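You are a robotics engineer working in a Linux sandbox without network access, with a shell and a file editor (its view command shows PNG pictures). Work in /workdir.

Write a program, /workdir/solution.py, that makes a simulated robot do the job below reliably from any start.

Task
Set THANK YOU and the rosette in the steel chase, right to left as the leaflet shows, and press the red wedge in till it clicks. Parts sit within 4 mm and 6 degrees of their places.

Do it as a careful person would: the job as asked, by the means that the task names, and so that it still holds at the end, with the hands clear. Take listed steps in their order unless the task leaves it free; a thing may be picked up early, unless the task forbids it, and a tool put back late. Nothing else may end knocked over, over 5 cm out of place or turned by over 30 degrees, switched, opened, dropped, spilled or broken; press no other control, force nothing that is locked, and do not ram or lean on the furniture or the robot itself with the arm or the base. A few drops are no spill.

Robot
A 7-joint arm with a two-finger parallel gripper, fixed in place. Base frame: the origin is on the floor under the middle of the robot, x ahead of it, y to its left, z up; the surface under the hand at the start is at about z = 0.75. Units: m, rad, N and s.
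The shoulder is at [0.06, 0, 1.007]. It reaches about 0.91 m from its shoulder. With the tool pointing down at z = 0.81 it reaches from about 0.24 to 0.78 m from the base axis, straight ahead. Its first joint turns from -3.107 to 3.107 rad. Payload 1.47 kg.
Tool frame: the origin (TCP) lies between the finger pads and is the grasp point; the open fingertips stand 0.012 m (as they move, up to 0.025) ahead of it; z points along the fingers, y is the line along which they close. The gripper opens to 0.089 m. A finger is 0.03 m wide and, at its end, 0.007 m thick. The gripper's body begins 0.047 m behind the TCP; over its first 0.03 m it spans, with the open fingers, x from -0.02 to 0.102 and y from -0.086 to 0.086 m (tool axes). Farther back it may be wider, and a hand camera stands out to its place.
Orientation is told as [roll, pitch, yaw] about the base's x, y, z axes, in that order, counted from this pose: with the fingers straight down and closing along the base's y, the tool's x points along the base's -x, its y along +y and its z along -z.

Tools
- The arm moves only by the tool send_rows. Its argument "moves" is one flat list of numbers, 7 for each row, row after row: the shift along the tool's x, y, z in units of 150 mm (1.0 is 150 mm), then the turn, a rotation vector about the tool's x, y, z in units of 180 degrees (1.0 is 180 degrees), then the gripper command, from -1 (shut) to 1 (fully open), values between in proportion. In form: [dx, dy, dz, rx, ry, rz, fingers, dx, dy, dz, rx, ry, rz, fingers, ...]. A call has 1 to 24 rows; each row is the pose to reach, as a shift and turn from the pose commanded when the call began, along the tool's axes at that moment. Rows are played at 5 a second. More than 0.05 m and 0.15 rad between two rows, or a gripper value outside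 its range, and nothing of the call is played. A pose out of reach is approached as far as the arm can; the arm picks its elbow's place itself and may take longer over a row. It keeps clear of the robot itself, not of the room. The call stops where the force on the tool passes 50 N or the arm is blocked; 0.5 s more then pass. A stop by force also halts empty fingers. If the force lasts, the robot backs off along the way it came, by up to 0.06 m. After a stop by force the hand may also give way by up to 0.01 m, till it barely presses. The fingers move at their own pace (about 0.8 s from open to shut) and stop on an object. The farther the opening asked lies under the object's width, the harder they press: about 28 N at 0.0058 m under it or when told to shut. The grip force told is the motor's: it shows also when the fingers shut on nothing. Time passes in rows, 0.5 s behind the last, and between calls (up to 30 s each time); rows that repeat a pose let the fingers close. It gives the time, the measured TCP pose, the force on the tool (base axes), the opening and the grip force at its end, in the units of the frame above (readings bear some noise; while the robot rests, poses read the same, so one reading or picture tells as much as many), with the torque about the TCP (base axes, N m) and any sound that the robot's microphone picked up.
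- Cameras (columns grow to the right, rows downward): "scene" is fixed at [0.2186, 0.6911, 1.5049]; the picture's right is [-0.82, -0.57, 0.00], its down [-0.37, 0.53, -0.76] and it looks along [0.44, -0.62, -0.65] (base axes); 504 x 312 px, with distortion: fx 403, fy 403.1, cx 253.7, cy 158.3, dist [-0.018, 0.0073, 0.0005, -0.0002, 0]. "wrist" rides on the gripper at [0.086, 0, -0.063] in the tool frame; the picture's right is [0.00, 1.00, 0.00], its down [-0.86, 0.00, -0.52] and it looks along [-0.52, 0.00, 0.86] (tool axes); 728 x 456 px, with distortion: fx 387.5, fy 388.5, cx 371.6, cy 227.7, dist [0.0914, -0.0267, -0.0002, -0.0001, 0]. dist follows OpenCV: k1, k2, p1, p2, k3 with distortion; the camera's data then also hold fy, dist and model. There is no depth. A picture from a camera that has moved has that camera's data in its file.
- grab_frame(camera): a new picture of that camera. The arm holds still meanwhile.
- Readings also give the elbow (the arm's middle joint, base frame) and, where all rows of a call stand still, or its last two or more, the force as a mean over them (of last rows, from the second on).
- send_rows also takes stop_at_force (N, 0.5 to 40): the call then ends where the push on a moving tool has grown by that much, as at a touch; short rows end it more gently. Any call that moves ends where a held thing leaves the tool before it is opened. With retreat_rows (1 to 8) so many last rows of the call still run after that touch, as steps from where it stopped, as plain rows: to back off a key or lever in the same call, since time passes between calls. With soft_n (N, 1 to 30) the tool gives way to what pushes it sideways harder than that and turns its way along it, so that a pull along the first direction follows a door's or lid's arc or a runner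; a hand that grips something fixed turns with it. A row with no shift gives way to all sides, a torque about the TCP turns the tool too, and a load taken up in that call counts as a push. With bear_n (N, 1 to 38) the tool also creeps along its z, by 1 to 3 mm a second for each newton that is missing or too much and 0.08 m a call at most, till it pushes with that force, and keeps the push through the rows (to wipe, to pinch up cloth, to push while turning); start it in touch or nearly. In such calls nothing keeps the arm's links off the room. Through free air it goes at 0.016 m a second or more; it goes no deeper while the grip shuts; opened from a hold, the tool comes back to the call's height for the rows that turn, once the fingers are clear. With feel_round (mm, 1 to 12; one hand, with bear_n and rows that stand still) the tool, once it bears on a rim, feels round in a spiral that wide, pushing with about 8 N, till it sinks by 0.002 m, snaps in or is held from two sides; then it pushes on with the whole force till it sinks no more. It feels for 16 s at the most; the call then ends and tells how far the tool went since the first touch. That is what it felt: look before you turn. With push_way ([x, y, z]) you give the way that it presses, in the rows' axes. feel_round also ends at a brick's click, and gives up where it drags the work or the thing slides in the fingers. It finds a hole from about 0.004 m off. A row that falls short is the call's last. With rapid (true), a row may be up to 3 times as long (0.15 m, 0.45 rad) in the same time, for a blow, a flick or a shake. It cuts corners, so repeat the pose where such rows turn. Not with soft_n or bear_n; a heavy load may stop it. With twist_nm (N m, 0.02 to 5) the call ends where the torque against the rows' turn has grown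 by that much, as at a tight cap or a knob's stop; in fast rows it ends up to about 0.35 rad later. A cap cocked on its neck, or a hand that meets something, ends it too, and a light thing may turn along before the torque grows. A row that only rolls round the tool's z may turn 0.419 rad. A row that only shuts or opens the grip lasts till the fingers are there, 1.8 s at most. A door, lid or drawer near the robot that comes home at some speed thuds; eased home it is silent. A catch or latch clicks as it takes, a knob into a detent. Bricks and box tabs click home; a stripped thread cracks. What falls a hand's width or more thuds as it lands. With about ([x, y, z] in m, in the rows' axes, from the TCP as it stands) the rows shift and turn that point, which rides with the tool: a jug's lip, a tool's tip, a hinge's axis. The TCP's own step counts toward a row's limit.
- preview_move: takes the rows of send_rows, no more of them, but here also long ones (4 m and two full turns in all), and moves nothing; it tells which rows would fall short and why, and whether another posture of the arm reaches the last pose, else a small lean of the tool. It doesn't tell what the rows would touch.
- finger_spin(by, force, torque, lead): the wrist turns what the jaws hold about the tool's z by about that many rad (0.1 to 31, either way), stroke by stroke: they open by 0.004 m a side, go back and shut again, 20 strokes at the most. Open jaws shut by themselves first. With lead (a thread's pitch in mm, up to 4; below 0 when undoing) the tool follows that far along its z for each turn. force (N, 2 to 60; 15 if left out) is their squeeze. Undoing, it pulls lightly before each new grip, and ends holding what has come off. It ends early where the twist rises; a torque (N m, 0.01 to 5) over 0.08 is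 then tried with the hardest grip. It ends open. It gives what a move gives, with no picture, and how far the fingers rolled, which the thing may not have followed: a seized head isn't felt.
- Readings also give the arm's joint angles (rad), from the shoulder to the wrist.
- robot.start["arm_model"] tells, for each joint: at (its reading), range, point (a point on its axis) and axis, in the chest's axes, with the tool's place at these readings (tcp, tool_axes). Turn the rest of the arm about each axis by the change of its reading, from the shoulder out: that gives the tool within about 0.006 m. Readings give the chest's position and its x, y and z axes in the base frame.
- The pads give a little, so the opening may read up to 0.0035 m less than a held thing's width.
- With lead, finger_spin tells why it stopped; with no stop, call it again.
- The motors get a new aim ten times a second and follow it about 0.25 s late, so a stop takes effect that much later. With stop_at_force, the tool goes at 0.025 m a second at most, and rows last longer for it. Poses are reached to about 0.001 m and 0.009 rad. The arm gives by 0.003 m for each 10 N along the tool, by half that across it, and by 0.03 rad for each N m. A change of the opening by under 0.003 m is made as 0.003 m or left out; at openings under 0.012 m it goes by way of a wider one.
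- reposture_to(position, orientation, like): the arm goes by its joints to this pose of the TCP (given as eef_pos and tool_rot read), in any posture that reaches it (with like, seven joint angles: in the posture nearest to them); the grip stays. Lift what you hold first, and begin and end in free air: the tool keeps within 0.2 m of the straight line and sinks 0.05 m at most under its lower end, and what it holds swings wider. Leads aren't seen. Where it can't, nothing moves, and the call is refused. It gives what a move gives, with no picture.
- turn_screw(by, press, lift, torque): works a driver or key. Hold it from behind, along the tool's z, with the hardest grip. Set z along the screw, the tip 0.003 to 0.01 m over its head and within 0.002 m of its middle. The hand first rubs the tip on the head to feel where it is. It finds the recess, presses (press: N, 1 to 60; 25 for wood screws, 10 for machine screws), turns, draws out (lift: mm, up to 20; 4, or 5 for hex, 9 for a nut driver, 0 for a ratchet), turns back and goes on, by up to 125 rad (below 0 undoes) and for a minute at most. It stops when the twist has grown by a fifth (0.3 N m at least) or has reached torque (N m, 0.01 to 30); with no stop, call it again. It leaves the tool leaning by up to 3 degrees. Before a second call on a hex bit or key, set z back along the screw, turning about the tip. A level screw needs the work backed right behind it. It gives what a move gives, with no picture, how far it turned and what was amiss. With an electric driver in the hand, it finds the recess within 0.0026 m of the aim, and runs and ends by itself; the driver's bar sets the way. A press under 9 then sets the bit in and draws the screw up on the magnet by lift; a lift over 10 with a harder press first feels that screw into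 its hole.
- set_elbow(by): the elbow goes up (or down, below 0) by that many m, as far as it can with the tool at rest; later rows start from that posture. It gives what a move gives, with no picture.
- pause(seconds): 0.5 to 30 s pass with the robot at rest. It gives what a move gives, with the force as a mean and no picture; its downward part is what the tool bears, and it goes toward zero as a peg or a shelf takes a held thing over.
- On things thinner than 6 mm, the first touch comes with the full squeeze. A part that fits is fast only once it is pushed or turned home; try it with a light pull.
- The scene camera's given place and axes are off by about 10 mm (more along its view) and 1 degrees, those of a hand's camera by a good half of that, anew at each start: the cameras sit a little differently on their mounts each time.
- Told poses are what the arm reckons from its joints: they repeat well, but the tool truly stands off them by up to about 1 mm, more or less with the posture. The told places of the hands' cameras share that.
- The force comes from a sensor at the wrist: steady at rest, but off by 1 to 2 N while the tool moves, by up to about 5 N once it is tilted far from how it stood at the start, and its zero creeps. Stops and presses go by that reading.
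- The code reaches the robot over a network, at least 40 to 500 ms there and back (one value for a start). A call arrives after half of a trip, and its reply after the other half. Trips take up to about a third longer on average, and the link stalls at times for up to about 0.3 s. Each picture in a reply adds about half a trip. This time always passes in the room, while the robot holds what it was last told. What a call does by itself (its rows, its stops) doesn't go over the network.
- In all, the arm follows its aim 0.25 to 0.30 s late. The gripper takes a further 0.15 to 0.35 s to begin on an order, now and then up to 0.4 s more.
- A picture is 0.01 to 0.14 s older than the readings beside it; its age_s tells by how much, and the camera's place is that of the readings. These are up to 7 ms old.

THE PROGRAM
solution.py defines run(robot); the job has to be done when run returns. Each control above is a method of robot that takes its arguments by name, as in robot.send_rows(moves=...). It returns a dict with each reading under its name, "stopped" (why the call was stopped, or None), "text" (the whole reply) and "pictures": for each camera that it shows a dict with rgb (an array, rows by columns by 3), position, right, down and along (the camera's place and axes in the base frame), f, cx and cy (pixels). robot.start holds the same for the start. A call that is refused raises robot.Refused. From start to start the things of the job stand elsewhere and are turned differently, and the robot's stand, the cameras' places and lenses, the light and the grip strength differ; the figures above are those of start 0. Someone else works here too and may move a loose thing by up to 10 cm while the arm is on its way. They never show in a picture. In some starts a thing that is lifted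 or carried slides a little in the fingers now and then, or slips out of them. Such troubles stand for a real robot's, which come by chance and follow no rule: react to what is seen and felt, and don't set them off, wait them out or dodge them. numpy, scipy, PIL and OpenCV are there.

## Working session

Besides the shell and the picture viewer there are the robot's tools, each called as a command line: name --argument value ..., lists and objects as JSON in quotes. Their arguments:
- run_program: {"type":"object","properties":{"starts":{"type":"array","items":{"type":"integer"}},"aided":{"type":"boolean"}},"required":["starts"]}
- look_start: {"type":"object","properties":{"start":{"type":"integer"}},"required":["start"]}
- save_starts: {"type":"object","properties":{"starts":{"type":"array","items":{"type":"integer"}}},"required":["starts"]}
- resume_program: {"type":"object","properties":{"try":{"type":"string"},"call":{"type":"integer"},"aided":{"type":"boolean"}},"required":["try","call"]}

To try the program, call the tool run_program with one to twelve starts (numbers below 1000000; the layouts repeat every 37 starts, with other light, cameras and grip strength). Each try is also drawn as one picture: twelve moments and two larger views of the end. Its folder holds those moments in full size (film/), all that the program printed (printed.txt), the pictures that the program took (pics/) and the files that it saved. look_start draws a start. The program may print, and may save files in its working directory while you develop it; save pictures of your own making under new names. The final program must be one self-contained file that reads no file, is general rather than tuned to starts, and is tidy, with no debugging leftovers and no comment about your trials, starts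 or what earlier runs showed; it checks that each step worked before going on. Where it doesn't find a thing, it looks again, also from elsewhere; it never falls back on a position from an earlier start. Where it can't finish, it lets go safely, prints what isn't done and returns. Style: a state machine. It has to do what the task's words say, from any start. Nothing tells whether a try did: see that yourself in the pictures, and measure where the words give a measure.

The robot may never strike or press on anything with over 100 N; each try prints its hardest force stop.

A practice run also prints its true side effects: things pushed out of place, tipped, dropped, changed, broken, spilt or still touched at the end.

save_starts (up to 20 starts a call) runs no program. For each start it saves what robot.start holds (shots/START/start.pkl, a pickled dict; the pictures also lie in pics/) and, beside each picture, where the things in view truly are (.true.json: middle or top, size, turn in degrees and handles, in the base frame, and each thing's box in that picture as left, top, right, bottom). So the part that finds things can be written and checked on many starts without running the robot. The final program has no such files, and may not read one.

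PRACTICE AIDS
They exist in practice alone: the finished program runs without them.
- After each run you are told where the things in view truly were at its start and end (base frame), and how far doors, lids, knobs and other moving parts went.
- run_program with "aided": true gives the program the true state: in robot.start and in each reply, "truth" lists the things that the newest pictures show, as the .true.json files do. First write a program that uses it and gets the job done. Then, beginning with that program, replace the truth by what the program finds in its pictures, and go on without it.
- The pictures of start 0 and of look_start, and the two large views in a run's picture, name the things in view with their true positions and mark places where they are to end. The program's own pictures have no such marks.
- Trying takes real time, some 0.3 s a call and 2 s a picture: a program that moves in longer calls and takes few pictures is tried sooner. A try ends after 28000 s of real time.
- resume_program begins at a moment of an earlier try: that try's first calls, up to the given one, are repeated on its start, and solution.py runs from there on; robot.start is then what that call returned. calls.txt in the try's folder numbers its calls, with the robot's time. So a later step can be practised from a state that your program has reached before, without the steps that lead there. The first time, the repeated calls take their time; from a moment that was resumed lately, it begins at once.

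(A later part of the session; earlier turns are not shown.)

```bash
cd /workdir; cat src/a_head.py src/e_arm.py src/f_plan.py
```

```text
"""Set THANK YOU and the rosette in the steel chase and lock the line with the red wedge.

Everything is measured with the hand camera, which is first calibrated on the desk itself.
A part's frame has its origin in the part's middle, x along its width, y towards the top of
its letter and z out of its face. The chase's frame lies on the desk and has the same axes
as the letters set in it: the line begins at +x, by the arrow, and the wedge ends it at -x.
"""
import itertools
from collections import Counter
from dataclasses import dataclass, replace
from functools import cached_property, lru_cache

import cv2
import numpy as np
from scipy.linalg import block_diag
from scipy.optimize import least_squares
from scipy.spatial.transform import Rotation

MM = 0.001
DEG = np.pi / 180
EX, EY, EZ = np.eye(3)


# ---------------------------------------------------------------- geometry

def turn(vector):
    return cv2.Rodrigues(np.asarray(vector, float))[0]


def turn_of(matrix):
    return Rotation.from_matrix(matrix).as_rotvec()


def unit(vector):
    return vector / np.maximum(np.linalg.norm(vector, axis=-1, keepdims=True), 1e-12)


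def ramp(value, low, high):
    return np.clip((value - low) / (high - low), 0, 1)


def wrapped(angle):
    return (angle + np.pi) % (2 * np.pi) - np.pi


def bearing(vector):
    return np.arctan2(vector[1], vector[0])


def lattice(origin, step_x, step_y, columns, rows):
    return origin + np.arange(columns)[:, None] * step_x + np.arange(rows)[:, None, None] * step_y


class Pose:
    """A rigid frame: the columns of R are its axes and p is its origin."""

    def __init__(self, R=np.eye(3), p=(0, 0, 0)):
        self.R, self.p = np.array(R, float), np.array(p, float)

    def __mul__(self, other):
        return Pose(self.R @ other.R, self.at(other.p))

    def inverse(self):
        return Pose(self.R.T, -self.p @ self.R)

    def at(self, points):
        return np.asarray(points) @ self.R.T + self.p

    def local(self, points):
        return (np.asarray(points) - self.p) @ self.R

    def shifted(self, vector):
        return Pose(self.R, self.p + vector)

    def towards(self, other, share):
        return Pose(self.R @ turn(turn_of(self.R.T @ other.R) * share), self.p + (other.p - self.p) * share)

    def apart(self, other):
        return np.linalg.norm(self.p - other.p), np.linalg.norm(turn_of(self.R.T @ other.R))

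    def is_near(self, other, distance, angle):
        return bool(np.less(self.apart(other), (distance, angle)).all())


CORNER_SIGNS = np.array(list(itertools.product((-1, 1), repeat=3)))
QUARTER_TURNS = np.round(Rotation.create_group('O').as_matrix())


class Boxes:
    """A set of oriented boxes."""

    def __init__(self, R, middle, half):
        self.R, self.middle, self.half = R, middle, half

    @classmethod
    def of(cls, *spans):
        """Boxes along the axes, each given as (x0, x1, y0, y1, z0, z1) in mm."""
        ends = np.array(spans, float).reshape(-1, 3, 2) * MM
        return cls(np.tile(np.eye(3), (len(ends), 1, 1)), ends.mean(2), np.ptp(ends, axis=2) / 2)

    def __add__(self, other):
        return Boxes(np.concatenate([self.R, other.R]), np.concatenate([self.middle, other.middle]),
                     np.concatenate([self.half, other.half]))

    def __getitem__(self, which):
        return Boxes(self.R[which], self.middle[which], self.half[which])

    def placed(self, pose):
        return Boxes(pose.R @ self.R, pose.at(self.middle), self.half)

    def corners(self):
        return self.middle[:, None] + (CORNER_SIGNS * self.half[:, None]) @ self.R.transpose(0, 2, 1)

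    def lowest(self):
        return self.corners()[..., 2].min()

    def gaps(self, other, shifts=None):
        """Separation of each of these boxes from each of the others; below 0 where they overlap.

        With shifts, a last axis holds the separations for each shift of these boxes.
        """
        mine = self.R.transpose(0, 2, 1)[:, None]
        theirs = other.R.transpose(0, 2, 1)[None]
        crossed = np.cross(mine[:, :, :, None], theirs[:, :, None])
        crossed = crossed.reshape(len(self.half), len(other.half), 9, 3)
        size = crossed.shape[:2] + (3, 3)
        crossed = np.where(np.linalg.norm(crossed, axis=-1, keepdims=True) > 1e-3, unit(crossed), EZ)
        axes = np.concatenate([np.broadcast_to(mine, size), np.broadcast_to(theirs, size), crossed], 2)
        between = axes @ (other.middle[None] - self.middle[:, None])[..., None]
        reach = (np.abs(axes @ self.R[:, None]) @ self.half[:, None, :, None]
                 + np.abs(axes @ other.R[None]) @ other.half[None, :, :, None])
        if shifts is None:
            return (np.abs(between) - reach).max(2)[..., 0]
        return (np.abs(between - axes @ shifts.T) - reach).max(2)

    def gap(self, other):
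        return self.gaps(other).min(initial=1)

    def hide(self, points, eye):
        """Which of the points lie behind a box, as seen from the eye."""
        start = (points[None] - self.middle[:, None]) @ self.R
        way = (eye - points)[None] @ self.R + 1e-12
        first, second = (-self.half[:, None] - start) / way, (self.half[:, None] - start) / way
        enter, leave = np.minimum(first, second).max(2), np.maximum(first, second).min(2)
        return ((enter < leave) & (leave > 0) & (enter < 1)).any(0)


NOTHING = Boxes.of()


# ---------------------------------------------------------------- the arm

def tool_pose(readings):
    return Pose(Rotation.from_euler('xyz', readings['tool_rot']).as_matrix() @ TOOL_DOWN, readings['eef_pos'])


def tool_axes(yaw, pitch=0.0):
    """The hand with its camera towards the heading yaw, and that side raised by pitch."""
    return turn(EZ * (yaw + np.pi)) @ turn(EY * pitch) @ TOOL_DOWN


def viewpoint(target, distance, yaw, pitch):
    """The tool pose that puts the target in the middle of the hand camera's picture."""
    axes = tool_axes(yaw, pitch)
    return Pose(axes, target - axes @ (CAMERA_PLACE + distance * CAMERA_AXIS))


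class Chain:
    """The arm's kinematics."""

    def __init__(self, start):
        model, chest = start['arm_model'], Pose(np.transpose(start['chest axes']), start['chest position'])
        self.rest, self.limits = np.array(model['at']), np.transpose(model['range'])
        self.points, self.axes = chest.at(model['point']), unit(np.array(model['axis']) @ chest.R.T)
        self.tool = Pose(tool_pose(start).R, chest.at(model['tcp']))

    def forward(self, joints):
        """The tool's pose and its Jacobian."""
        R, p, points, axes = np.eye(3), np.zeros(3), [], []
        for point, axis, angle in zip(self.points, self.axes, joints - self.rest):
            points.append(R @ point + p)
            axes.append(R @ axis)
            R = R @ turn(axis * angle)
            p = points[-1] - R @ point
        pose = Pose(R, p) * self.tool
        return pose, np.vstack([np.cross(axes, pose.p - np.array(points)).T, np.transpose(axes)])

    def solve(self, pose, margin=0.1):
        """Joint angles for the pose, with the elbow up and bent, and a margin to the joints' ends; or None."""
        joints = np.array([bearing(pose.p), 0.4, 0, 1.9, 0, 0.8, 0])
        twist = self.forward(joints)[0].R.T @ pose.R
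        joints[6] = np.arctan2(twist[1, 0] - twist[0, 1], twist[0, 0] + twist[1, 1])
        for _ in range(25):
            now, jacobian = self.forward(joints)
            error = np.r_[pose.p - now.p, turn_of(pose.R @ now.R.T), -joints[2]]
            if np.abs(error).max() < 5e-4:
                joints[6] = wrapped(joints[6])
                room = np.r_[joints - self.limits[0], self.limits[1] - joints, joints[3] - 0.55, joints[5] - 0.05]
                return joints if room.min() > margin else None
            jacobian = np.vstack([jacobian, np.eye(7)[2]])
            step = np.linalg.solve(jacobian.T @ jacobian + 1e-5 * np.eye(7), jacobian.T @ error)
            joints += step * min(1, 0.5 / np.abs(step).max())
        return None


class Arm:
    """Moves and readings. aim is the commanded pose, which the tool follows within a dead band."""

    def __init__(self, robot):
        self.robot, self.chain, self.optics = robot, Chain(robot.start), Optics()
        self.asked = FULL_OPENING
        self.note(robot.start)

    def note(self, reply, aim=None):
        """Keep a reply's readings; False if the call was stopped."""
        self.reply, self.tool, self.opening = reply, tool_pose(reply), reply['grip_width']
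        self.joints, self.force = np.array(reply['joint angles']), np.array(reply['contact_force'])
        self.aim = aim.towards(self.tool, 0.25) if aim and aim.is_near(self.tool, 2.5 * MM, 0.025) else self.tool
        return not reply.get('stopped')

    def play(self, poses, **options):
        """Go through the poses, one in each row; False if the tool was stopped or fell short."""
        for first in range(0, len(poses), 20):
            start, batch = self.aim, poses[first:first + 20]
            steps = [start.inverse() * pose for pose in batch]
            rows = [np.r_[step.p / 0.15, turn_of(step.R) / np.pi, self.asked / FULL_OPENING * 2 - 1] for step in steps]
            reply, aim = self.robot.send_rows(moves=np.ravel(rows).tolist(), **options), batch[-1]
            if reply['stopped']:
                way = unit(aim.p - start.p)
                aim = start.shifted(way * (way @ (reply['eef_pos'] - start.p))) if 'line' in reply['stopped'] else None
            if not self.note(reply, aim) or self.aim is self.tool:
                return False
        return True

    def follow(self, poses, stride=40 * MM, **options):
        """Go straight from pose to pose."""
        rows = []
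        for start, end in zip([self.aim] + poses, poses):
            distance, angle = start.apart(end)
            count = int(max(distance / stride, angle / 0.14)) + 1
            rows += [start.towards(end, step / count) for step in range(1, count + 1)]
        return self.play(rows, **options)

    def line(self, goal, stride=20 * MM, **options):
        return self.follow([goal], stride, **options)

    def shift(self, vector, **options):
        return self.line(self.aim.shifted(vector), **options)

    def settle(self, goal, good):
        """Come to the goal afresh from near by, until the dead band leaves the tool in a good pose."""
        for attempt in range(12):
            if good(self.tool) and self.aim.apart(goal)[0] < 0.4 * MM:
                break
            side = np.cos(2.4 * attempt)
            away = goal * Pose(turn(np.array([0.01, 0, 0.02]) * side), np.array([0, 2.5 * side, -2]) * MM)
            if not self.play([away, goal, goal]):
                return False
        return True

    def grip(self, opening):
        self.asked = float(np.clip(opening, 0, FULL_OPENING))
        return self.play([self.aim])

    def swing(self, goal, joints):
        """Poses on the way to the goal along which the joints turn evenly to the given angles."""
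        start, change = self.aim, joints - self.joints
        count = int(max(np.linalg.norm(goal.p - start.p) / (36 * MM), np.abs(change).max() / 0.11)) + 1
        shares = np.arange(count + 1) / count
        poses = [self.chain.forward(self.joints + change * share)[0] for share in shares]
        first, last = poses[0].inverse() * start, poses[-1].inverse() * goal
        return [pose * first.towards(last, share) for pose, share in zip(poses[1:], shares[1:])]

    def mind_elbow(self):
        """Bring the elbow back up if it has drifted to one side."""
        outward = unit((self.tool.at(-0.2 * EZ) - self.chain.points[0]) * (1, 1, 0))
        if abs(np.cross(outward, self.reply['elbow'] - self.chain.points[0])[2]) > 0.12:
            self.note(self.robot.set_elbow(by=0.15), self.aim)

    def reposture(self, goal, joints):
        angles = Rotation.from_matrix(goal.R @ TOOL_DOWN).as_euler('xyz')
        return self.note(self.robot.reposture_to(position=goal.p.tolist(), orientation=angles.tolist(),
                                                 like=joints.tolist()))

    def pause(self, seconds=0.5):
        self.note(self.robot.pause(seconds=seconds), self.aim)

    def picture(self):
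        data = self.robot.grab_frame(camera='wrist')['pictures']['wrist']
        return Picture(data, self.tool, self.opening, self.optics)


# ---------------------------------------------------------------- the bench

CARRY_HEIGHT = 55 * MM
LEAD_IN = 6 * MM
RELEASE_HEIGHT = 1.5 * MM
RELEASE_PLAY = 4 * MM


def place_of(name):
    """A part's pose in the chase's frame, once it is set."""
    half = shape_of(name).half
    before = sum(WIDTH[other] + 0.2 for other in LINE[:LINE.index(name)]) * MM
    x = (LINE_START - before + LINE_END) / 2 if name == 'wedge' else LINE_START - before - half[0]
    return Pose(p=(x, 0, CHASE_FLOOR + half[2]))


class Bench:
    """Where everything was last seen."""

    def __init__(self):
        self.board = self.back = self.chase = None
        self.parts = []

    def cover(self, but=None):
        """What may hide a part."""
        chase = CHASE_BOXES[:4].placed(self.chase) if self.chase else NOTHING
        return chase + boxes_of(part for part in self.parts if part is not but)

    def surroundings(self):
        return BESIDE_BOXES.placed(self.board) + BEHIND_BOXES.placed(self.back) if self.board else NOTHING

    def obstacles(self, but=None):
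        return (self.cover(but) + self.surroundings() + BOARD_BOXES.placed(self.board)
                + DESK_BOX.placed(Pose(p=DESK * EZ)))

    def in_front(self, points):
        """Which points lie on the open part of the desk."""
        ahead, aside = np.moveaxis(self.back.local(points)[..., :2] / MM, -1, 0)
        return (ahead < np.where(aside < -135, -20, 0)) & (aside > -310)

    def aloft(self, pose, boxes, way=EZ):
        """The pose, raised and then moved along the way until the boxes that ride with it pass over everything."""
        pose = pose.shifted(EZ * max(0, DESK + CARRY_HEIGHT - boxes.placed(pose).lowest()))
        shifts = np.arange(40)[:, None] * 6 * MM * way
        free = boxes.placed(pose).gaps(self.surroundings(), shifts).min((0, 1), initial=1) > 3 * MM
        return pose.shifted(shifts[free.argmax()])

    def named(self, name):
        return next((part for part in self.parts if part.name == name and part.sure), None)

    def is_set(self, part):
        if not (part and part.sure and part.name in LINE):
            return False
        place = self.chase * place_of(part.name)
        angle = min(place.apart(part.pose * Pose(twin))[1] for twin in part.shape.twins)
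        above = 8 * MM if part.name == 'wedge' else 3 * MM
        return (np.abs(place.local(part.pose.p)) < (2.8 * MM, 2.5 * MM, above)).all() and angle < 6 * DEG

    def next_name(self):
        return next((name for name in LINE if not self.is_set(self.named(name))), None)

    def move_chase(self, pose):
        """Take a new pose of the chase, and with it of the parts that are set."""
        for part in filter(self.is_set, self.parts):
            part.pose = pose * self.chase.inverse() * part.pose
        self.chase = pose

    def in_the_way(self, part):
        """Loose parts that take up room needed to set this one."""
        x, y = part.shape.half[:2] / MM
        lead = 0 if part.name == 'wedge' else LEAD_IN / MM + 2
        slot = Boxes.of((-x - lead, x - 2, -y, y, -20, 60)).placed(self.chase * place_of(part.name))
        earlier = LINE[:LINE.index(part.name) + 1]
        return [other for other in self.parts
                if not (other.sure and other.name in earlier) and other.boxes.gap(slot) < 0]

    def free_spots(self, part):
        """Places on the bare desk with room all round, those nearest to the part first."""
        spots = lattice(np.array([0.33, -0.35, DESK]), 25 * MM * EX, 25 * MM * EY, 9, 38).reshape(-1, 3)
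        spots = spots[self.in_front(spots) & (self.board.local(spots)[:, 0] < -180 * MM)]
        room = Boxes.of((-12, 12, -12, 12, 1, 30)).gaps(self.obstacles(part), spots)[0, :-1].min(0)
        cost = np.linalg.norm(spots - part.pose.p, axis=1) + 2 * np.abs(np.hypot(*spots[:, :2].T) - 0.47)
        order = np.argsort(cost - 3 * np.minimum(room, 70 * MM))
        return spots[order[room[order] > 35 * MM]]


# ---------------------------------------------------------------- planning a move

DEPTHS = np.arange(-9, 10.1, 1.0) * MM
OFFSETS = np.arange(-16.5, 16.6, 1.5) * MM
SIDES = np.vstack([np.eye(3), -np.eye(3)])


@dataclass
class Move:
    """How to take a part and where to.

    grasp is the tool's pose in the part's frame; goal is the part's next pose, in the chase's frame if the move sets it.
    """
    part: Part
    grasp: Pose
    width: float
    opening: float
    cost: float
    goal: Pose = None
    sets: bool = False


def pitch_of(axes, up):
    """By how much a hand with these axes has its camera's side raised."""
    return np.arctan2(up @ axes[:, 0], -up @ axes[:, 2])


def approaches(part):
    """The hand's axes, in the part's frame, for each way to come at it from above."""
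    up = part.pose.R[2]
    for y, step in itertools.product(SIDES, range(48)):
        z = turn(y * step * 7.5 * DEG) @ np.roll(y, 1)
        axes = np.column_stack([np.cross(y, z), y, z])
        if abs(up @ y) < 0.62 and -32 * DEG < pitch_of(axes, up) < 40 * DEG and not (part.name == 'wedge' and y[2]):
            yield axes


def holds(shape, axes):
    """For each width at which the pads can meet the shape: the TCP's places and how poor each hold is."""
    x, y, z = axes.T
    points = lattice(-18.25 * MM * (x + z), x * MM, z * MM, 37, 37).reshape(-1, 3)
    inside = (np.abs(points[:, None] - shape.boxes.middle) < shape.boxes.half).all(2)
    widths = (inside * 2 * (shape.boxes.half @ np.abs(y))).max(1)
    places = DEPTHS[:, None, None] * z + OFFSETS[:, None] * x - TIP_AHEAD * z

    def under_pads(weights, margin):
        return ((points @ z < DEPTHS[:, None] + margin) * weights
                @ (np.abs(points @ x - OFFSETS[:, None]) < FINGER_HALF_WIDTH + margin).T)

    for width in np.unique(widths[widths > 0]):
        area = under_pads(1.0 * (widths == width), 0)
        fair = (area > 70) & (under_pads(1.0 * (widths > width), 2 * MM) == 0)
        if fair.any():
            yield width, places[fair], (600 / (area + 60) + np.interp(np.abs(OFFSETS) / MM, (0, 12, 17), (0, 0.8, 3)))[fair]


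def room_for(hand, axes, places, obstacles):
    """The hand's least distance from the obstacles, for each place of its TCP."""
    turned = hand.placed(Pose(axes))
    near = turned.gaps(obstacles, places.mean(0)[None])[..., 0] < 30 * MM
    return turned[near.any(1)].gaps(obstacles[near.any(0)], places).min((0, 1), initial=1)


class Planner:
    def __init__(self, bench, chain):
        self.bench, self.chain = bench, chain

    def moves(self, part, up, around_goal, pitches, least):
        """Grasps that are free where the part is and where it is to go; up and around_goal are in its frame."""
        around = self.bench.obstacles(part).placed(part.pose.inverse())
        for axes in approaches(part):
            pitch, tilt = pitch_of(axes, up), np.arccos(min(1, -part.pose.R[2] @ axes[:, 2]))
            if abs(up @ axes[:, 1]) > 0.1 or not pitches[0] * DEG < pitch < pitches[1] * DEG:
                continue
            for width, places, costs in holds(part.shape, axes):
                then = room_for(hand_boxes(width + 2 * RELEASE_PLAY, width - 3 * MM), axes, places, around_goal)
                for play in (4.5 * MM, 2 * MM):
                    now = room_for(hand_boxes(width + 2 * play, width), axes, places, around)
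                    total = (costs + 3 * ramp(-now, -4 * MM, 0) + 2 * ramp(-then, -2.5 * MM, 0) + (play < 3 * MM)
                             + (tilt / (22 * DEG)) ** 2 + abs(pitch) / (10 * DEG))
                    total[(now < least) | (then < MM)] = np.inf
                    best = total.argmin()
                    if np.isfinite(total[best]):
                        yield Move(part, Pose(axes, places[best]), width, width + 2 * play, total[best])

    def reaches(self, move, pose):
        """Whether the arm gets to the part at this pose, and can lift it from there."""
        tool = pose * move.grasp
        load = hand_boxes(move.opening) + move.part.shape.boxes.placed(move.grasp.inverse())
        return all(self.chain.solve(each) is not None for each in (self.bench.aloft(tool, load), tool))

    def to_set(self, part, least):
        """A move from where the part is straight into its place."""
        if not part.sure or part.name not in LINE:
            return None
        moves, chase = [], self.bench.chase
        line = CHASE_BOXES + boxes_of(Part(name, place_of(name)) for name in LINE[:LINE.index(part.name)])
        for twin in part.shape.twins:
            goal = place_of(part.name) * Pose(twin)
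            around = line.placed(goal.shifted(RELEASE_HEIGHT * EZ).inverse())
            moves += [replace(move, goal=goal, sets=True) for move in self.moves(part, twin[2], around, (-16, 16), least)
                      if abs(move.grasp.R[1, 1]) > 0.9]
        return next((move for move in sorted(moves, key=lambda move: move.cost)
                     if self.reaches(move, part.pose) and self.reaches(move, chase * move.goal)), None)

    def parkings(self, move, up):
        """Poses on the free desk, with the given side up, to which the move can take its part."""
        pitch, height = pitch_of(move.grasp.R, up), np.abs(up) @ move.part.shape.half
        hand, obstacles = hand_boxes(move.width + 2 * RELEASE_PLAY), self.bench.obstacles(move.part)[:-1]
        for spot in self.bench.free_spots(move.part):
            for aside in np.array([75, -75, 100, -100, 45, -45]) * DEG:
                goal = Pose(tool_axes(bearing(spot) + aside, pitch) @ move.grasp.R.T, spot + height * EZ)
                if hand.placed(goal * move.grasp).gap(obstacles) > 10 * MM and self.reaches(move, goal):
                    yield goal

    def to_park(self, part, ups, least, promising=lambda goal: True):
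        """A move that puts the part down on free desk, with one of the given sides up."""
        moves, tried = [], set()
        for up in ups:
            axes = next(axes for axes in QUARTER_TURNS if axes[:, 2] @ up > 0.9)
            desk = DESK_BOX.placed(Pose(axes, -up * part.shape.half))
            moves += [(move, up) for move in self.moves(part, up, desk, (-16, 69), least)]
        for move, up in sorted(moves, key=lambda entry: entry[0].cost):
            kind = (round(pitch_of(move.grasp.R, up) / DEG), tuple(up), tuple(move.grasp.R[:, 1].round()))
            if kind not in tried and self.reaches(move, part.pose):
                tried.add(kind)
                goal = next(filter(promising, itertools.islice(self.parkings(move, up), 8)), None)
                if goal:
                    return replace(move, goal=goal)
        return None

    def to_stand(self, part, least):
        return self.to_park(part, {tuple(twin[2]): twin[2] for twin in part.shape.twins}.values(), least)

    def to_lay(self, part, least):
        """A move to a side on which the part can be stood up by the next."""
        def could_stand(goal):
            here, part.pose = part.pose, goal
            move = self.to_stand(part, 2 * MM)
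            part.pose = here
            return move

        return self.to_park(part, SIDES[[0, 1, 3, 4]], least, could_stand)

    def to_clear(self, part, least):
        return self.to_park(part, SIDES, least)

    def next_move(self, part, settable):
        """The best move that brings the part nearer to its place, or frees it."""
        ways = [self.to_set] * settable + [self.to_stand, self.to_lay, self.to_clear]
        for least, way in itertools.product((1.5 * MM, 0), ways):
            move = way(part, least)
            if move:
                return move
        neighbours = [other for other in self.bench.parts if other is not part and not self.bench.is_set(other)
                      and other.boxes.gap(part.boxes) < 25 * MM and not (other.sure and other.name in SPARES)]
        for other in sorted(neighbours, key=lambda other: other.boxes.gap(part.boxes)):
            move = self.next_move_aside(other)
            if move:
                return move
        return self.to_clear(part, -2 * MM) or self.to_clear(part, -4 * MM)

    def next_move_aside(self, part):
        return self.to_stand(part, MM) or self.to_clear(part, 0)
```

```bash
cd /workdir; cat src/g_job.py; cat dev/hk.py
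```

```text
# ---------------------------------------------------------------- the job

class Snag(Exception):
    """A motion did not end where it should."""


class Job:
    """A state machine: each state is a method that gives the next one."""

    def __init__(self, robot):
        self.arm, self.bench = Arm(robot), Bench()
        self.planner = Planner(self.bench, self.arm.chain)
        self.refusal = robot.Refused
        self.part = self.move = self.held = None
        self.count, self.twists = Counter(), itertools.cycle((0, 0.35, -0.35, 0.6, -0.6, 0.15))
        self.calibrated = self.line_checked = self.locked = False
        self.studied, self.unconfirmed = set(), None

    def run(self):
        state = self.survey
        while state:
            try:
                state = state()
            except (Snag, self.refusal):
                state = self.recover if self.allows('recover', 12) else self.finish

    def allows(self, what, limit):
        self.count[what] += 1
        return self.count[what] <= limit

    # Motions

    def load(self):
        """The hand and what it holds, in the tool frame."""
        boxes = hand_boxes(self.arm.opening) + hand_boxes(self.arm.asked)
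        return boxes + self.move.part.shape.boxes.placed(self.held) if self.held else boxes

    def rise(self):
        goal = self.bench.aloft(self.arm.aim, self.load())
        if goal.p[2] > self.arm.aim.p[2] + MM and not self.arm.line(goal, 12 * MM):
            raise Snag

    def travel(self, goal):
        """Go over everything to the goal, or to the free height above it."""
        self.rise()
        arm, load = self.arm, self.load()
        goal = self.bench.aloft(goal, load)
        joints = arm.chain.solve(goal, 0)
        if joints is None:
            raise Snag
        arm.mind_elbow()
        way = [self.bench.aloft(pose, load, 0.6 * EZ - 0.8 * EX) for pose in arm.swing(goal, joints)]
        arm.follow(way + way[-1:], (24 if self.held else 45) * MM)
        if arm.reply['stopped']:
            raise Snag
        if not self.is_at(goal):
            self.reposture(goal, joints)
            if not (arm.line(goal) and self.is_at(goal)):
                raise Snag

    def is_at(self, goal):
        return self.arm.tool.is_near(goal, 3 * MM, 0.03)

    def drawn_in(self, pose):
        """The pose, raised high and drawn towards the robot."""
        inward = np.clip(np.hypot(*pose.p[:2]) - 0.55, 0, None) * unit(pose.p * (1, 1, 0))
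        return pose.shifted(EZ * max(0, DESK + 0.22 - pose.p[2]) - inward)

    def reposture(self, goal, joints):
        """Unwind the arm, high above the desk."""
        self.arm.line(self.drawn_in(self.arm.aim), 30 * MM)
        if self.arm.reply['stopped'] or not self.arm.reposture(self.drawn_in(goal), joints):
            raise Snag

    def look(self, target, distance, yaw, pitch):
        """A picture of the target, from as near to the given direction as the arm gets."""
        changes = sorted(itertools.product((0, 0.3, -0.3, 0.6, -0.6), (0, 0.2, 0.4, 0.6, 0.8)), key=np.linalg.norm)
        for aside, steeper in changes:
            pose = viewpoint(target, distance, yaw + aside, min(pitch + steeper, 0.7))
            raised = self.bench.aloft(pose, self.load())
            if raised.p[2] < pose.p[2] + 25 * MM and self.arm.chain.solve(raised) is not None:
                self.travel(raised)
                return [self.arm.picture()]
        return []

    def look_round(self, target, distance, yaw, pitch):
        """Pictures of the target from three sides."""
        yaws = sorted((yaw + k * 2.1 for k in (0, 1, -1)), key=lambda each: wrapped(each - bearing(target)))
        if self.arm.joints[6] < 0:
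            yaws.reverse()
        return [picture for each in yaws for picture in self.look(target, distance, each, pitch)]

    def look_at_chase(self):
        chase = self.bench.chase
        across = heading(chase) + np.pi / 2 * np.sign(-wrapped(heading(chase)))
        return [picture for x, aside in ((50, 0.5), (-50, -0.5))
                for picture in self.look(chase.at((x * MM, 0, CHASE_TOP)), 0.24, across + aside, 0.35)]

    def let_go(self):
        self.held = None
        self.arm.grip(self.move.width + 2 * RELEASE_PLAY)

    def still_held(self):
        return abs(self.arm.opening - self.move.width) < 4 * MM

    # Finding things

    def survey(self):
        """Look over the whole desk, and forget what was known."""
        bench, twist = self.bench, next(self.twists)
        if not self.allows(('survey', bench.next_name()), 6):
            return self.finish
        self.rise()
        self.arm.asked = FULL_OPENING
        pictures = self.look(np.array([0.56, 0.04 + 0.3 * twist, DESK]), 0.46, twist / 2, 0.5)
        if pictures and not self.calibrated:
            balance(self.arm.optics, pictures)
        board = find_board(pictures) if pictures else None
        if board is None:
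            return self.survey
        bench.board, bench.back = board, bench.back or board * Pose(p=(105 * MM, 0, 0))
        for x, y, yaw, pitch in ((20, 80, 0.7, 0.2), (0, 80, 2.3, 0.05), (-40, 0, 0, 0.45), (20, -80, -0.7, 0.2),
                                 (0, -80, -2.3, 0.05), (-170, 0, -1.4, 0.35)):
            pictures += self.look(board.at((x * MM, y * MM, 10 * MM)), 0.29, yaw + twist, pitch)
        self.calibrated = self.calibrated or calibrate(self.arm.optics, pictures, board.p)
        if not self.calibrated:
            return self.survey
        bench.board, _ = fit_edges(pictures, BOARD_EDGES, find_board(pictures) or board, (8, 5, 3, 1.5), freedom=ON_DESK)
        bench.back, chase = find_back_edge(pictures, bench.board), find_chase(pictures)
        if chase is None:
            return self.survey
        bench.chase, bench.parts = chase, []
        self.studied.clear()
        close = self.look_at_chase()
        self.read_line(close)
        bench.parts += find_parts(pictures + close, bench.in_front, bench.parts, bench.cover())
        return self.choose

    def read_line(self, pictures):
        """Measure the chase and check which parts stand in it; False if the chase is not where it was."""
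        bench = self.bench
        chase, support = fit_chase(pictures, bench.chase, boxes_of(bench.parts), (4, 3, 2, 1.5))
        if support < 0.3:
            return False
        bench.move_chase(chase)
        loose = [part for part in bench.parts if not bench.is_set(part)]
        hidden = [part for part in bench.parts if part not in loose and part.boxes.gap(boxes_of(loose)) < 3 * MM]
        bench.parts, self.line_checked = loose + hidden, True
        line = [Part(name, chase * place_of(name)) for name in LINE]
        for part in line:
            neighbours = boxes_of(other for other in line[:-1] if other is not part)
            found = fit_in_line(pictures, part, CHASE_BOXES[:4].placed(chase) + neighbours)
            if bench.is_set(found):
                bench.parts = [other for other in bench.parts if other.name != part.name] + [found]
        return True

    def choose(self):
        """Decide what to handle next."""
        bench, name = self.bench, self.bench.next_name()
        if not self.line_checked:
            return self.check_line
        if name is None:
            return self.press
        unread = [part for part in bench.parts if not part.sure and name in GLYPHS]
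        part = bench.named(name) or max(unread, key=lambda part: part.name == name, default=None)
        if part is None:
            return self.survey
        blockers = bench.in_the_way(part) if part.sure else []
        self.part = blockers[0] if blockers else part
        if self.part not in self.studied and not (self.part.upright and self.part.merit > 1.1):
            return self.study
        self.move = self.planner.next_move_aside(self.part) if blockers else self.planner.next_move(part, part.sure)
        if self.move is None:
            return self.survey
        self.part = self.move.part
        return self.pick if self.allows(('pick', name), 14) else self.finish

    def study(self):
        """Look at the part from close by, then from farther off if it is not there."""
        bench, part = self.bench, self.part
        if not self.allows('study', 80):
            return self.finish
        if part in bench.parts:
            bench.parts.remove(part)
        self.rise()
        self.arm.asked = FULL_OPENING
        face = part.pose.R[:, 2]
        lying = abs(face[2]) < 0.7
        yaw, pictures = bearing(face) if lying else heading(self.arm.tool), []
        place = np.r_[part.pose.p[:2], DESK + 15 * MM]
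        for distance, radius, pitch in ((0.19, 40 * MM, -0.2 if lying else 0), (0.32, 160 * MM, 0.15)):
            pictures += self.look_round(place, distance, yaw + 1.0 * bool(pictures), pitch)
            found = find_parts(pictures, lambda points: bench.in_front(points)
                               & (np.linalg.norm((points - place)[..., :2], axis=-1) < radius),
                               bench.parts, bench.cover())
            bench.parts += found
            self.studied.update(other for other in found if np.linalg.norm(other.pose.p - place) < 40 * MM)
            if any(other.name == part.name or not (other.sure and part.sure) for other in found):
                return self.choose
        return self.survey

    def check_line(self):
        """Read the whole line: after any mishap, and before it is locked."""
        self.arm.asked = FULL_OPENING
        return self.choose if self.read_line(self.look_at_chase()) else self.survey

    # Handling a part

    def pick(self):
        """Take the part if it shows where expected, or if a second study has found it in the same pose."""
        arm, bench, move, part = self.arm, self.bench, self.move, self.part
        self.rise()
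        arm.asked = move.opening
        axes = part.pose.R @ move.grasp.R
        back = unit(EZ - axes[:, 1] * axes[2, 1])
        self.travel((part.pose * move.grasp).shifted(back * 45 * MM))
        self.studied.discard(part)
        seen = fit_again([arm.picture()], part, bench.cover(part), ON_DESK)
        part.merit = 0
        if seen and seen.pose.is_near(part.pose, 4 * MM, 8 * DEG):
            part.pose = seen.pose
        elif not (self.unconfirmed and self.unconfirmed.is_near(part.pose, 1.5 * MM, 3 * DEG)):
            self.unconfirmed = part.pose
            return self.study
        grip = part.pose * move.grasp
        above = grip.shifted(back * 24 * MM)
        if not (arm.follow([above, above], 20 * MM) and arm.line(grip, 3 * MM, stop_at_force=7)):
            arm.line(above, 8 * MM)
            return self.study
        arm.grip(0)
        if abs(arm.opening - move.width) > (1.5 if part.sure else 4.5) * MM:
            arm.grip(max(move.opening, arm.opening + 6 * MM))
            arm.line(above, 8 * MM)
            return self.study
        move.width, self.held = arm.opening, move.grasp.inverse()
        bench.parts.remove(part)
        if not arm.line(above, 6 * MM):
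            raise Snag
        return self.align if move.sets else self.park

    def park(self):
        """Put the held part down on the free desk."""
        arm, move = self.arm, self.move
        goal = (move.goal * self.held.inverse()).shifted(EZ * 0.8 * MM)
        self.travel(goal)
        if not (arm.line(goal.shifted(EZ * 14 * MM)) and self.still_held()):
            raise Snag
        arm.line(goal, 1.5 * MM, stop_at_force=5)
        self.part.pose = move.goal
        self.let_go()
        self.bench.parts.append(self.part)
        self.rise()
        if not self.part.sure:
            return self.study
        self.studied.add(self.part)
        return self.choose

    def measure_hold(self):
        """See how the part sits in the fingers and where the chase is; gives the next state if either is lost."""
        arm, bench = self.arm, self.bench
        arm.pause()
        picture = arm.picture()
        seen = fit_held(picture, replace(self.part, pose=arm.tool * self.held))
        if seen is None:
            return self.put_aside
        self.held = arm.tool.inverse() * seen.pose
        sideways = leeway((0, 5, 0), (0, 0, 3), bench.chase.R)
        chase, support = fit_chase([picture], bench.chase, seen.boxes + boxes_of(bench.parts), (3, 2, 1.5, 1), sideways)
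        if support < 0.45:
            return self.seek_chase
        bench.move_chase(chase)
        return None

    def tool_for(self, x, y, z):
        """The tool's pose that has the held part this far from its place, along the chase's axes."""
        return self.bench.chase * Pose(p=(x, y, z)) * self.move.goal * self.held.inverse()

    def lead_in(self):
        return 0 if self.part.name == 'wedge' else LEAD_IN

    def align(self):
        """Bring the held part over the channel, a little short of its place."""
        self.travel(self.tool_for(-self.lead_in(), 0, 0))
        self.count['insert'] = 0
        return self.measure_hold() or self.insert

    def seek_chase(self):
        """Find the chase anew, with the part still in the fingers."""
        bench = self.bench
        if not self.allows('seek chase', 6):
            return self.put_aside
        pictures = [picture for aside in (0.5, -0.5)
                    for picture in self.look(bench.chase.p, 0.36, bearing(bench.chase.p) + aside, 0.45)]
        chase = find_chase(pictures) if pictures else None
        if chase is None:
            return self.put_aside
        bench.move_chase(chase)
        if not self.read_line(self.look_at_chase()) or bench.next_name() != self.part.name:
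            return self.put_aside
        return self.align if self.planner.reaches(self.move, chase * self.move.goal) else self.put_aside

    def insert(self):
        """Lower the part between the rails, and slide it up to the one before."""
        arm, bench, part = self.arm, self.bench, self.part
        if not self.allows('insert', 7):
            return self.put_aside
        aside = (0, 0, 0.4, -0.4, 0.8, -0.8, 0)[self.count['insert'] - 1] * MM
        lead, rails = self.lead_in(), CHASE_TOP - CHASE_FLOOR
        entry = rails + (17 * MM if part.name == 'wedge' else 3.5 * MM)
        if not arm.line(self.tool_for(-lead, aside, entry), 10 * MM):
            raise Snag
        trouble = self.measure_hold()
        if trouble:
            return trouble
        hand = hand_boxes(self.move.width + 2 * RELEASE_PLAY, self.move.width - 3 * MM)
        low = next((low for low in np.array([0, 1.5, 3]) * MM + RELEASE_HEIGHT
                    if hand.placed(self.tool_for(0, 0, low)).gap(bench.obstacles()) > -0.7 * MM), None)
        if low is None or arm.chain.solve(self.tool_for(0, 0, low), 0.03) is None:
            return self.put_aside
        start = self.tool_for(-lead, aside, entry)

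        def in_line(tool):
            foot = (tool * self.held).p - EZ * part.shape.half[2]
            return (abs(bench.chase.local(foot)[1] - aside) < 0.2 * MM and abs(turn_of(tool.R @ start.R.T)[2]) < 0.007)

        if not (arm.line(start) and arm.settle(start, in_line)):
            raise Snag
        end = self.tool_for(-lead, aside, low)
        for _ in range(2):
            if arm.line(Pose(arm.aim.R, np.r_[arm.aim.p[:2], end.p[2]]), 1.2 * MM, stop_at_force=5):
                break
            if not self.still_held():
                raise Snag
            if arm.tool.p[2] - end.p[2] + low > rails - 3 * MM:
                return self.insert
        if lead:
            arm.line(Pose(arm.aim.R, arm.aim.p + (self.tool_for(0, aside, low).p - end.p)), 1.5 * MM, stop_at_force=4)
        part.pose = self.tool_for(0, 0, 0) * self.held
        self.let_go()
        bench.parts.append(part)
        self.rise()
        return self.check_set

    def check_set(self):
        bench, part = self.bench, self.part
        self.arm.grip(50 * MM)
        seen = fit_in_line([self.arm.picture()], part, bench.cover(part))
        self.line_checked = bench.is_set(seen) and part.name != LINE[-2]
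        if not bench.is_set(seen):
            return self.study
        part.pose = seen.pose
        return self.choose

    def put_aside(self):
        """Put down a part that cannot be set as it is held."""
        self.line_checked = False
        if not self.still_held():
            raise Snag
        self.rise()
        up = SIDES[(SIDES @ (self.arm.tool.R[2] @ self.held.R)).argmax()]
        self.move.grasp = self.held.inverse()
        self.move.goal = next(self.planner.parkings(self.move, up), None)
        return self.park if self.move.goal else self.finish

    def recover(self):
        """After a motion went wrong: put down what is held, or look for it."""
        self.line_checked = False
        if not self.held:
            return self.survey
        self.arm.pause(1)
        if self.arm.opening > 6 * MM:
            self.move.width = self.arm.opening
            return self.put_aside
        self.part.pose = self.arm.tool * self.held
        self.let_go()
        return self.study

    # Locking

    def press(self):
        """Press the wedge down with the shut fingertips until it clicks."""
        arm, bench = self.arm, self.bench
        if not self.allows('press', 4):
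            return self.finish
        wedge = bench.named('wedge')
        head = wedge.pose.at(EZ * wedge.shape.half[2])
        poses = [Pose(tool_axes(heading(bench.chase) + quarter * np.pi / 2), head + TIP_AHEAD * EZ) for quarter in range(4)]
        touch = next(pose for pose in sorted(poses, key=lambda pose: pose.apart(arm.tool)[1])
                     if arm.chain.solve(pose) is not None)
        self.rise()
        arm.grip(0)
        self.travel(touch)
        arm.line(touch.shifted(5 * MM * EZ), 10 * MM)
        for force in (24, 34):
            arm.line(touch.shifted(-22 * MM * EZ), 1.3 * MM, stop_at_force=force)
            if any(sound in str(arm.reply.get('heard')) for sound in ('snap', 'click')):
                self.locked = True
                break
        self.rise()
        return self.inspect

    def inspect(self):
        self.arm.asked = FULL_OPENING
        if not self.read_line(self.look_at_chase()):
            return self.survey
        return self.finish if self.locked else self.choose

    def finish(self):
        """Put down what is held, take the hand clear, and say what is left undone."""
        arm = self.arm
        try:
            if self.held:
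                arm.shift(-EZ * ((self.load().placed(arm.aim)).lowest() - DESK), stride=3 * MM, stop_at_force=5)
                self.let_go()
            arm.shift(EZ * max(0, DESK + 0.15 - arm.aim.p[2]))
        except self.refusal:
            print('Not done: the hand could not be taken clear.')
        missing = [name for name in LINE if not self.bench.chase or not self.bench.is_set(self.bench.named(name))]
        if missing:
            print('Not done: not seen set in the chase: ' + ', '.join(missing) + '.')
        if not self.locked:
            print('Not done: the wedge has not clicked home.')


def run(robot):
    Job(robot).run()
import pickle, time, traceback, functools
np.set_printoptions(precision=3,suppress=True,linewidth=170)
LOG=[]; TRUTH={}; OUT=open('log.txt','w'); JOB=[None]; STATE=['']; EVENTS=Counter()
def say(*a):
    print(*a,file=OUT); OUT.flush()
def short(n):
    n=n.replace('letter ','').replace(' block','').replace(' space','').replace('locking ','')
    return n.upper() if len(n)==1 else n
def f(v): return ' '.join(f'{x:.1f}' for x in np.ravel(v))
def rel(a,b):
    d=a.inverse()*b; return f(d.p*1e3)+' / '+f(turn_of(d.R)/DEG)
def tilt_of(part): return np.degrees(np.arccos(np.clip(max((part.pose.R@t)[2,2] for t in part.shape.twins),-1,1)))
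def show(part):
    if part is None: return 'None'
    s=f"{part.name}{'' if part.sure else '?'} m{part.merit:.2f} @{f(part.pose.p*1e3)} t{tilt_of(part):.0f} y{heading(part.pose)/DEG:.0f}"
    if TRUTH:
        n=min((n for n in TRUTH if n in WIDTH),key=lambda n:np.linalg.norm(part.pose.p-TRUTH[n]['centre'])-0.004*(n==part.name)); t=TRUTH[n]
        s+=f" [true {n} d{np.linalg.norm(part.pose.p-t['centre'])*1e3:.1f} t{t['tilt']} y{t['yaw']:.0f}]"
    return s
def _picture(self):
    r=self.robot.grab_frame(camera='wrist'); d=r['pictures']['wrist']; j=JOB[0]
    for t in r.get('truth',[]): TRUTH[short(t['name'])]=t
    pk=lambda p:p and (p.R,p.p)
    LOG.append(dict(data={k:v for k,v in d.items() if k!='rgb'},tool=pk(self.tool),opening=self.opening,mount=self.optics.mount.copy(),white=self.optics.white.copy(),truth=dict(TRUTH),state=STATE[0],joints=self.joints,
       bench=dict(board=pk(j.bench.board),back=pk(j.bench.back),chase=pk(j.bench.chase),parts=[(p.name,pk(p.pose),p.merit,p.sure) for p in j.bench.parts]),part=j.part and (j.part.name,pk(j.part.pose),j.part.merit,j.part.sure),held=pk(j.held)))
    say(f'    pic {len(LOG)-1}')
    return Picture(d,self.tool,self.opening,self.optics)
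Arm.picture=_picture
_note=Arm.note
def note(self,reply,aim=None):
    r=_note(self,reply,aim)
    if aim and self.aim is self.tool and not reply.get('stopped'): say('    SHORT',rel(aim,self.tool),self.joints,[l for l in reply['text'].split('\n') if not l.startswith(('time_s','eef','tool_','contact','torque','grip_','joint','elbow','chest'))]); EVENTS['short']+=1
    if reply.get('stopped') or reply.get('heard'):
        say('    STOP',str(reply.get('stopped')).replace('stopped in ','').split(';')[0].replace('the force on the tool changed by as much as was asked','FORCE'),'heard',reply.get('heard'),'at',f(self.tool.p*1e3),'F',f(self.force),'w',f(self.opening*1e3))
        if reply.get('heard'): EVENTS['heard '+str(reply['heard'])]+=1
    return r
Arm.note=note
def wrap_state(name):
    fn=getattr(Job,name)
    @functools.wraps(fn)
    def w(self):
        JOB[0]=self; STATE[0]=name; t=time.process_time(); EVENTS[name]+=1
        say(f"{self.arm.reply['time_s']:.0f}s {name} {self.part.name if self.part else ''} J3={self.arm.joints[2]:.1f}")
        before=list(self.bench.parts)
        try: r=fn(self)
        except Exception as e:
            say('  EXC',type(e).__name__,str(e)[:200],[(x.name,x.lineno) for x in traceback.extract_tb(e.__traceback__)[1:]][-4:]); EVENTS['exc']+=1; raise
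        if name in('survey','study','check_line','inspect'):
            for p in self.bench.parts:
                if p not in before: say('     ',show(p))
            if name=='survey' and self.bench.chase: say('     chase',f(self.bench.chase.p*1e3),f(heading(self.bench.chase)/DEG),TRUTH.get('steel chase',{}).get('centre'),TRUTH.get('steel chase',{}).get('yaw'),'back',f(self.bench.board.local(self.bench.back.p)*1e3))
        if name=='choose' and r and r.__name__=='pick':
            m=self.move; say('   move',show(m.part),'sets' if m.sets else 'to '+f(m.goal.p*1e3)+' up '+f(m.goal.R[2]),f'cost {m.cost:.1f} w {m.width*1e3:.0f}/{m.opening*1e3:.0f} pitch {pitch_of(m.grasp.R,m.part.pose.R[2])/DEG:.0f}>{pitch_of(m.grasp.R,m.goal.R[2])/DEG:.0f} tip',f((m.grasp.at(TIP_AHEAD*EZ)@m.grasp.R)*1e3))
        if time.process_time()-t>3: say(f'   cpu {time.process_time()-t:.0f}')
        return r
    setattr(Job,name,w)
for n in ['survey','choose','study','check_line','pick','park','align','seek_chase','insert','check_set','put_aside','recover','press','inspect','finish']:
    if hasattr(Job,n): wrap_state(n)
def wrap_fit(name,arg):
    fn=globals()[name]
    def w(*a,**k):
        r=fn(*a,**k)
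        if name=='fit_held' and a[1].name in TRUTH:
            d=(TRUTH[a[1].name]['centre']-a[1].pose.p)@a[0].tool.R*1e3; dt=TRUTH[a[1].name]['tilt']; dt=min(dt,180-dt)-tilt_of(a[1])
            if np.linalg.norm(d)>2.6 or abs(dt)>2.5: say('      SLID',f(d),f(dt)); EVENTS['slid']+=1
        if name=='fit_in_line' and STATE[0]!='check_set': return r
        if name!='fit_again' or STATE[0]=='pick': say('     ',name,show(r),rel(a[arg].pose,r.pose) if r else a[arg].name)
        return r
    globals()[name]=w
wrap_fit('fit_again',1); wrap_fit('fit_held',1); wrap_fit('fit_in_line',1)
_fc=fit_chase
def fit_chase(pictures,pose,*a,**k):
    r=_fc(pictures,pose,*a,**k)
    if len(pictures)<4: say('      fit_chase',rel(pose,r[0]),round(r[1],2))
    return r
_grip=Arm.grip
def grip(self,o):
    r=_grip(self,o); say('    grip',f(o*1e3),'->',f(self.opening*1e3)); return r
Arm.grip=grip
_rp=Arm.reposture
def rp(self,*a):
    say('    REPOSTURE from',self.joints); EVENTS['reposture']+=1; return _rp(self,*a)
Arm.reposture=rp
_re=Arm.mind_elbow
def re_(self):
    j,t,p=self.joints,self.reply['time_s'],self.tool; r=_re(self)
    if self.reply['time_s']!=t: say('    ELBOW',f(j[2]),'->',f(self.joints[2]),f(self.reply['time_s']-t),'s',rel(p,self.tool)); EVENTS['elbow']+=1
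Arm.mind_elbow=re_
def verdict():
    if 'steel chase' not in TRUTH: return ''
    c=TRUTH['steel chase']; C=level_pose(np.r_[c['centre'][:2],DESK],c['yaw']*DEG); bad=[]
    for n in LINE:
        t=TRUTH.get(n)
        if t is None: bad.append(n+' unseen'); continue
        d=(C.local(t['centre'])-place_of(n).p)*1e3; m=180 if n in TWO_WAY else 360; dy=(t['yaw']-c['yaw']+m/2)%m-m/2; tl=t['tilt'] if n!='blank' else min(t['tilt'],180-t['tilt'])
        if np.abs(d).max()>2.6 or abs(dy)>3 or tl>3: bad.append(f'{n} {f(d)} y{dy:.0f} t{tl}')
    return 'ALL SET' if not bad else 'OFF: '+'; '.join(bad)
def run(robot):
    job=Job(robot)
    try: job.run()
    except Exception: traceback.print_exc(file=OUT); print(traceback.format_exc()[-600:])
    pickle.dump(dict(log=LOG,start={k:v for k,v in robot.start.items() if k!='pictures'}),open('log.pkl','wb'))
    s=f"t={job.arm.reply['time_s']:.0f} pics={len(LOG)} cpu={time.process_time():.0f} {' '.join(f'{k}={v}' for k,v in EVENTS.items() if k not in('choose','finish','inspect','check_line'))} {verdict()}"
    say(s); print(s)
```

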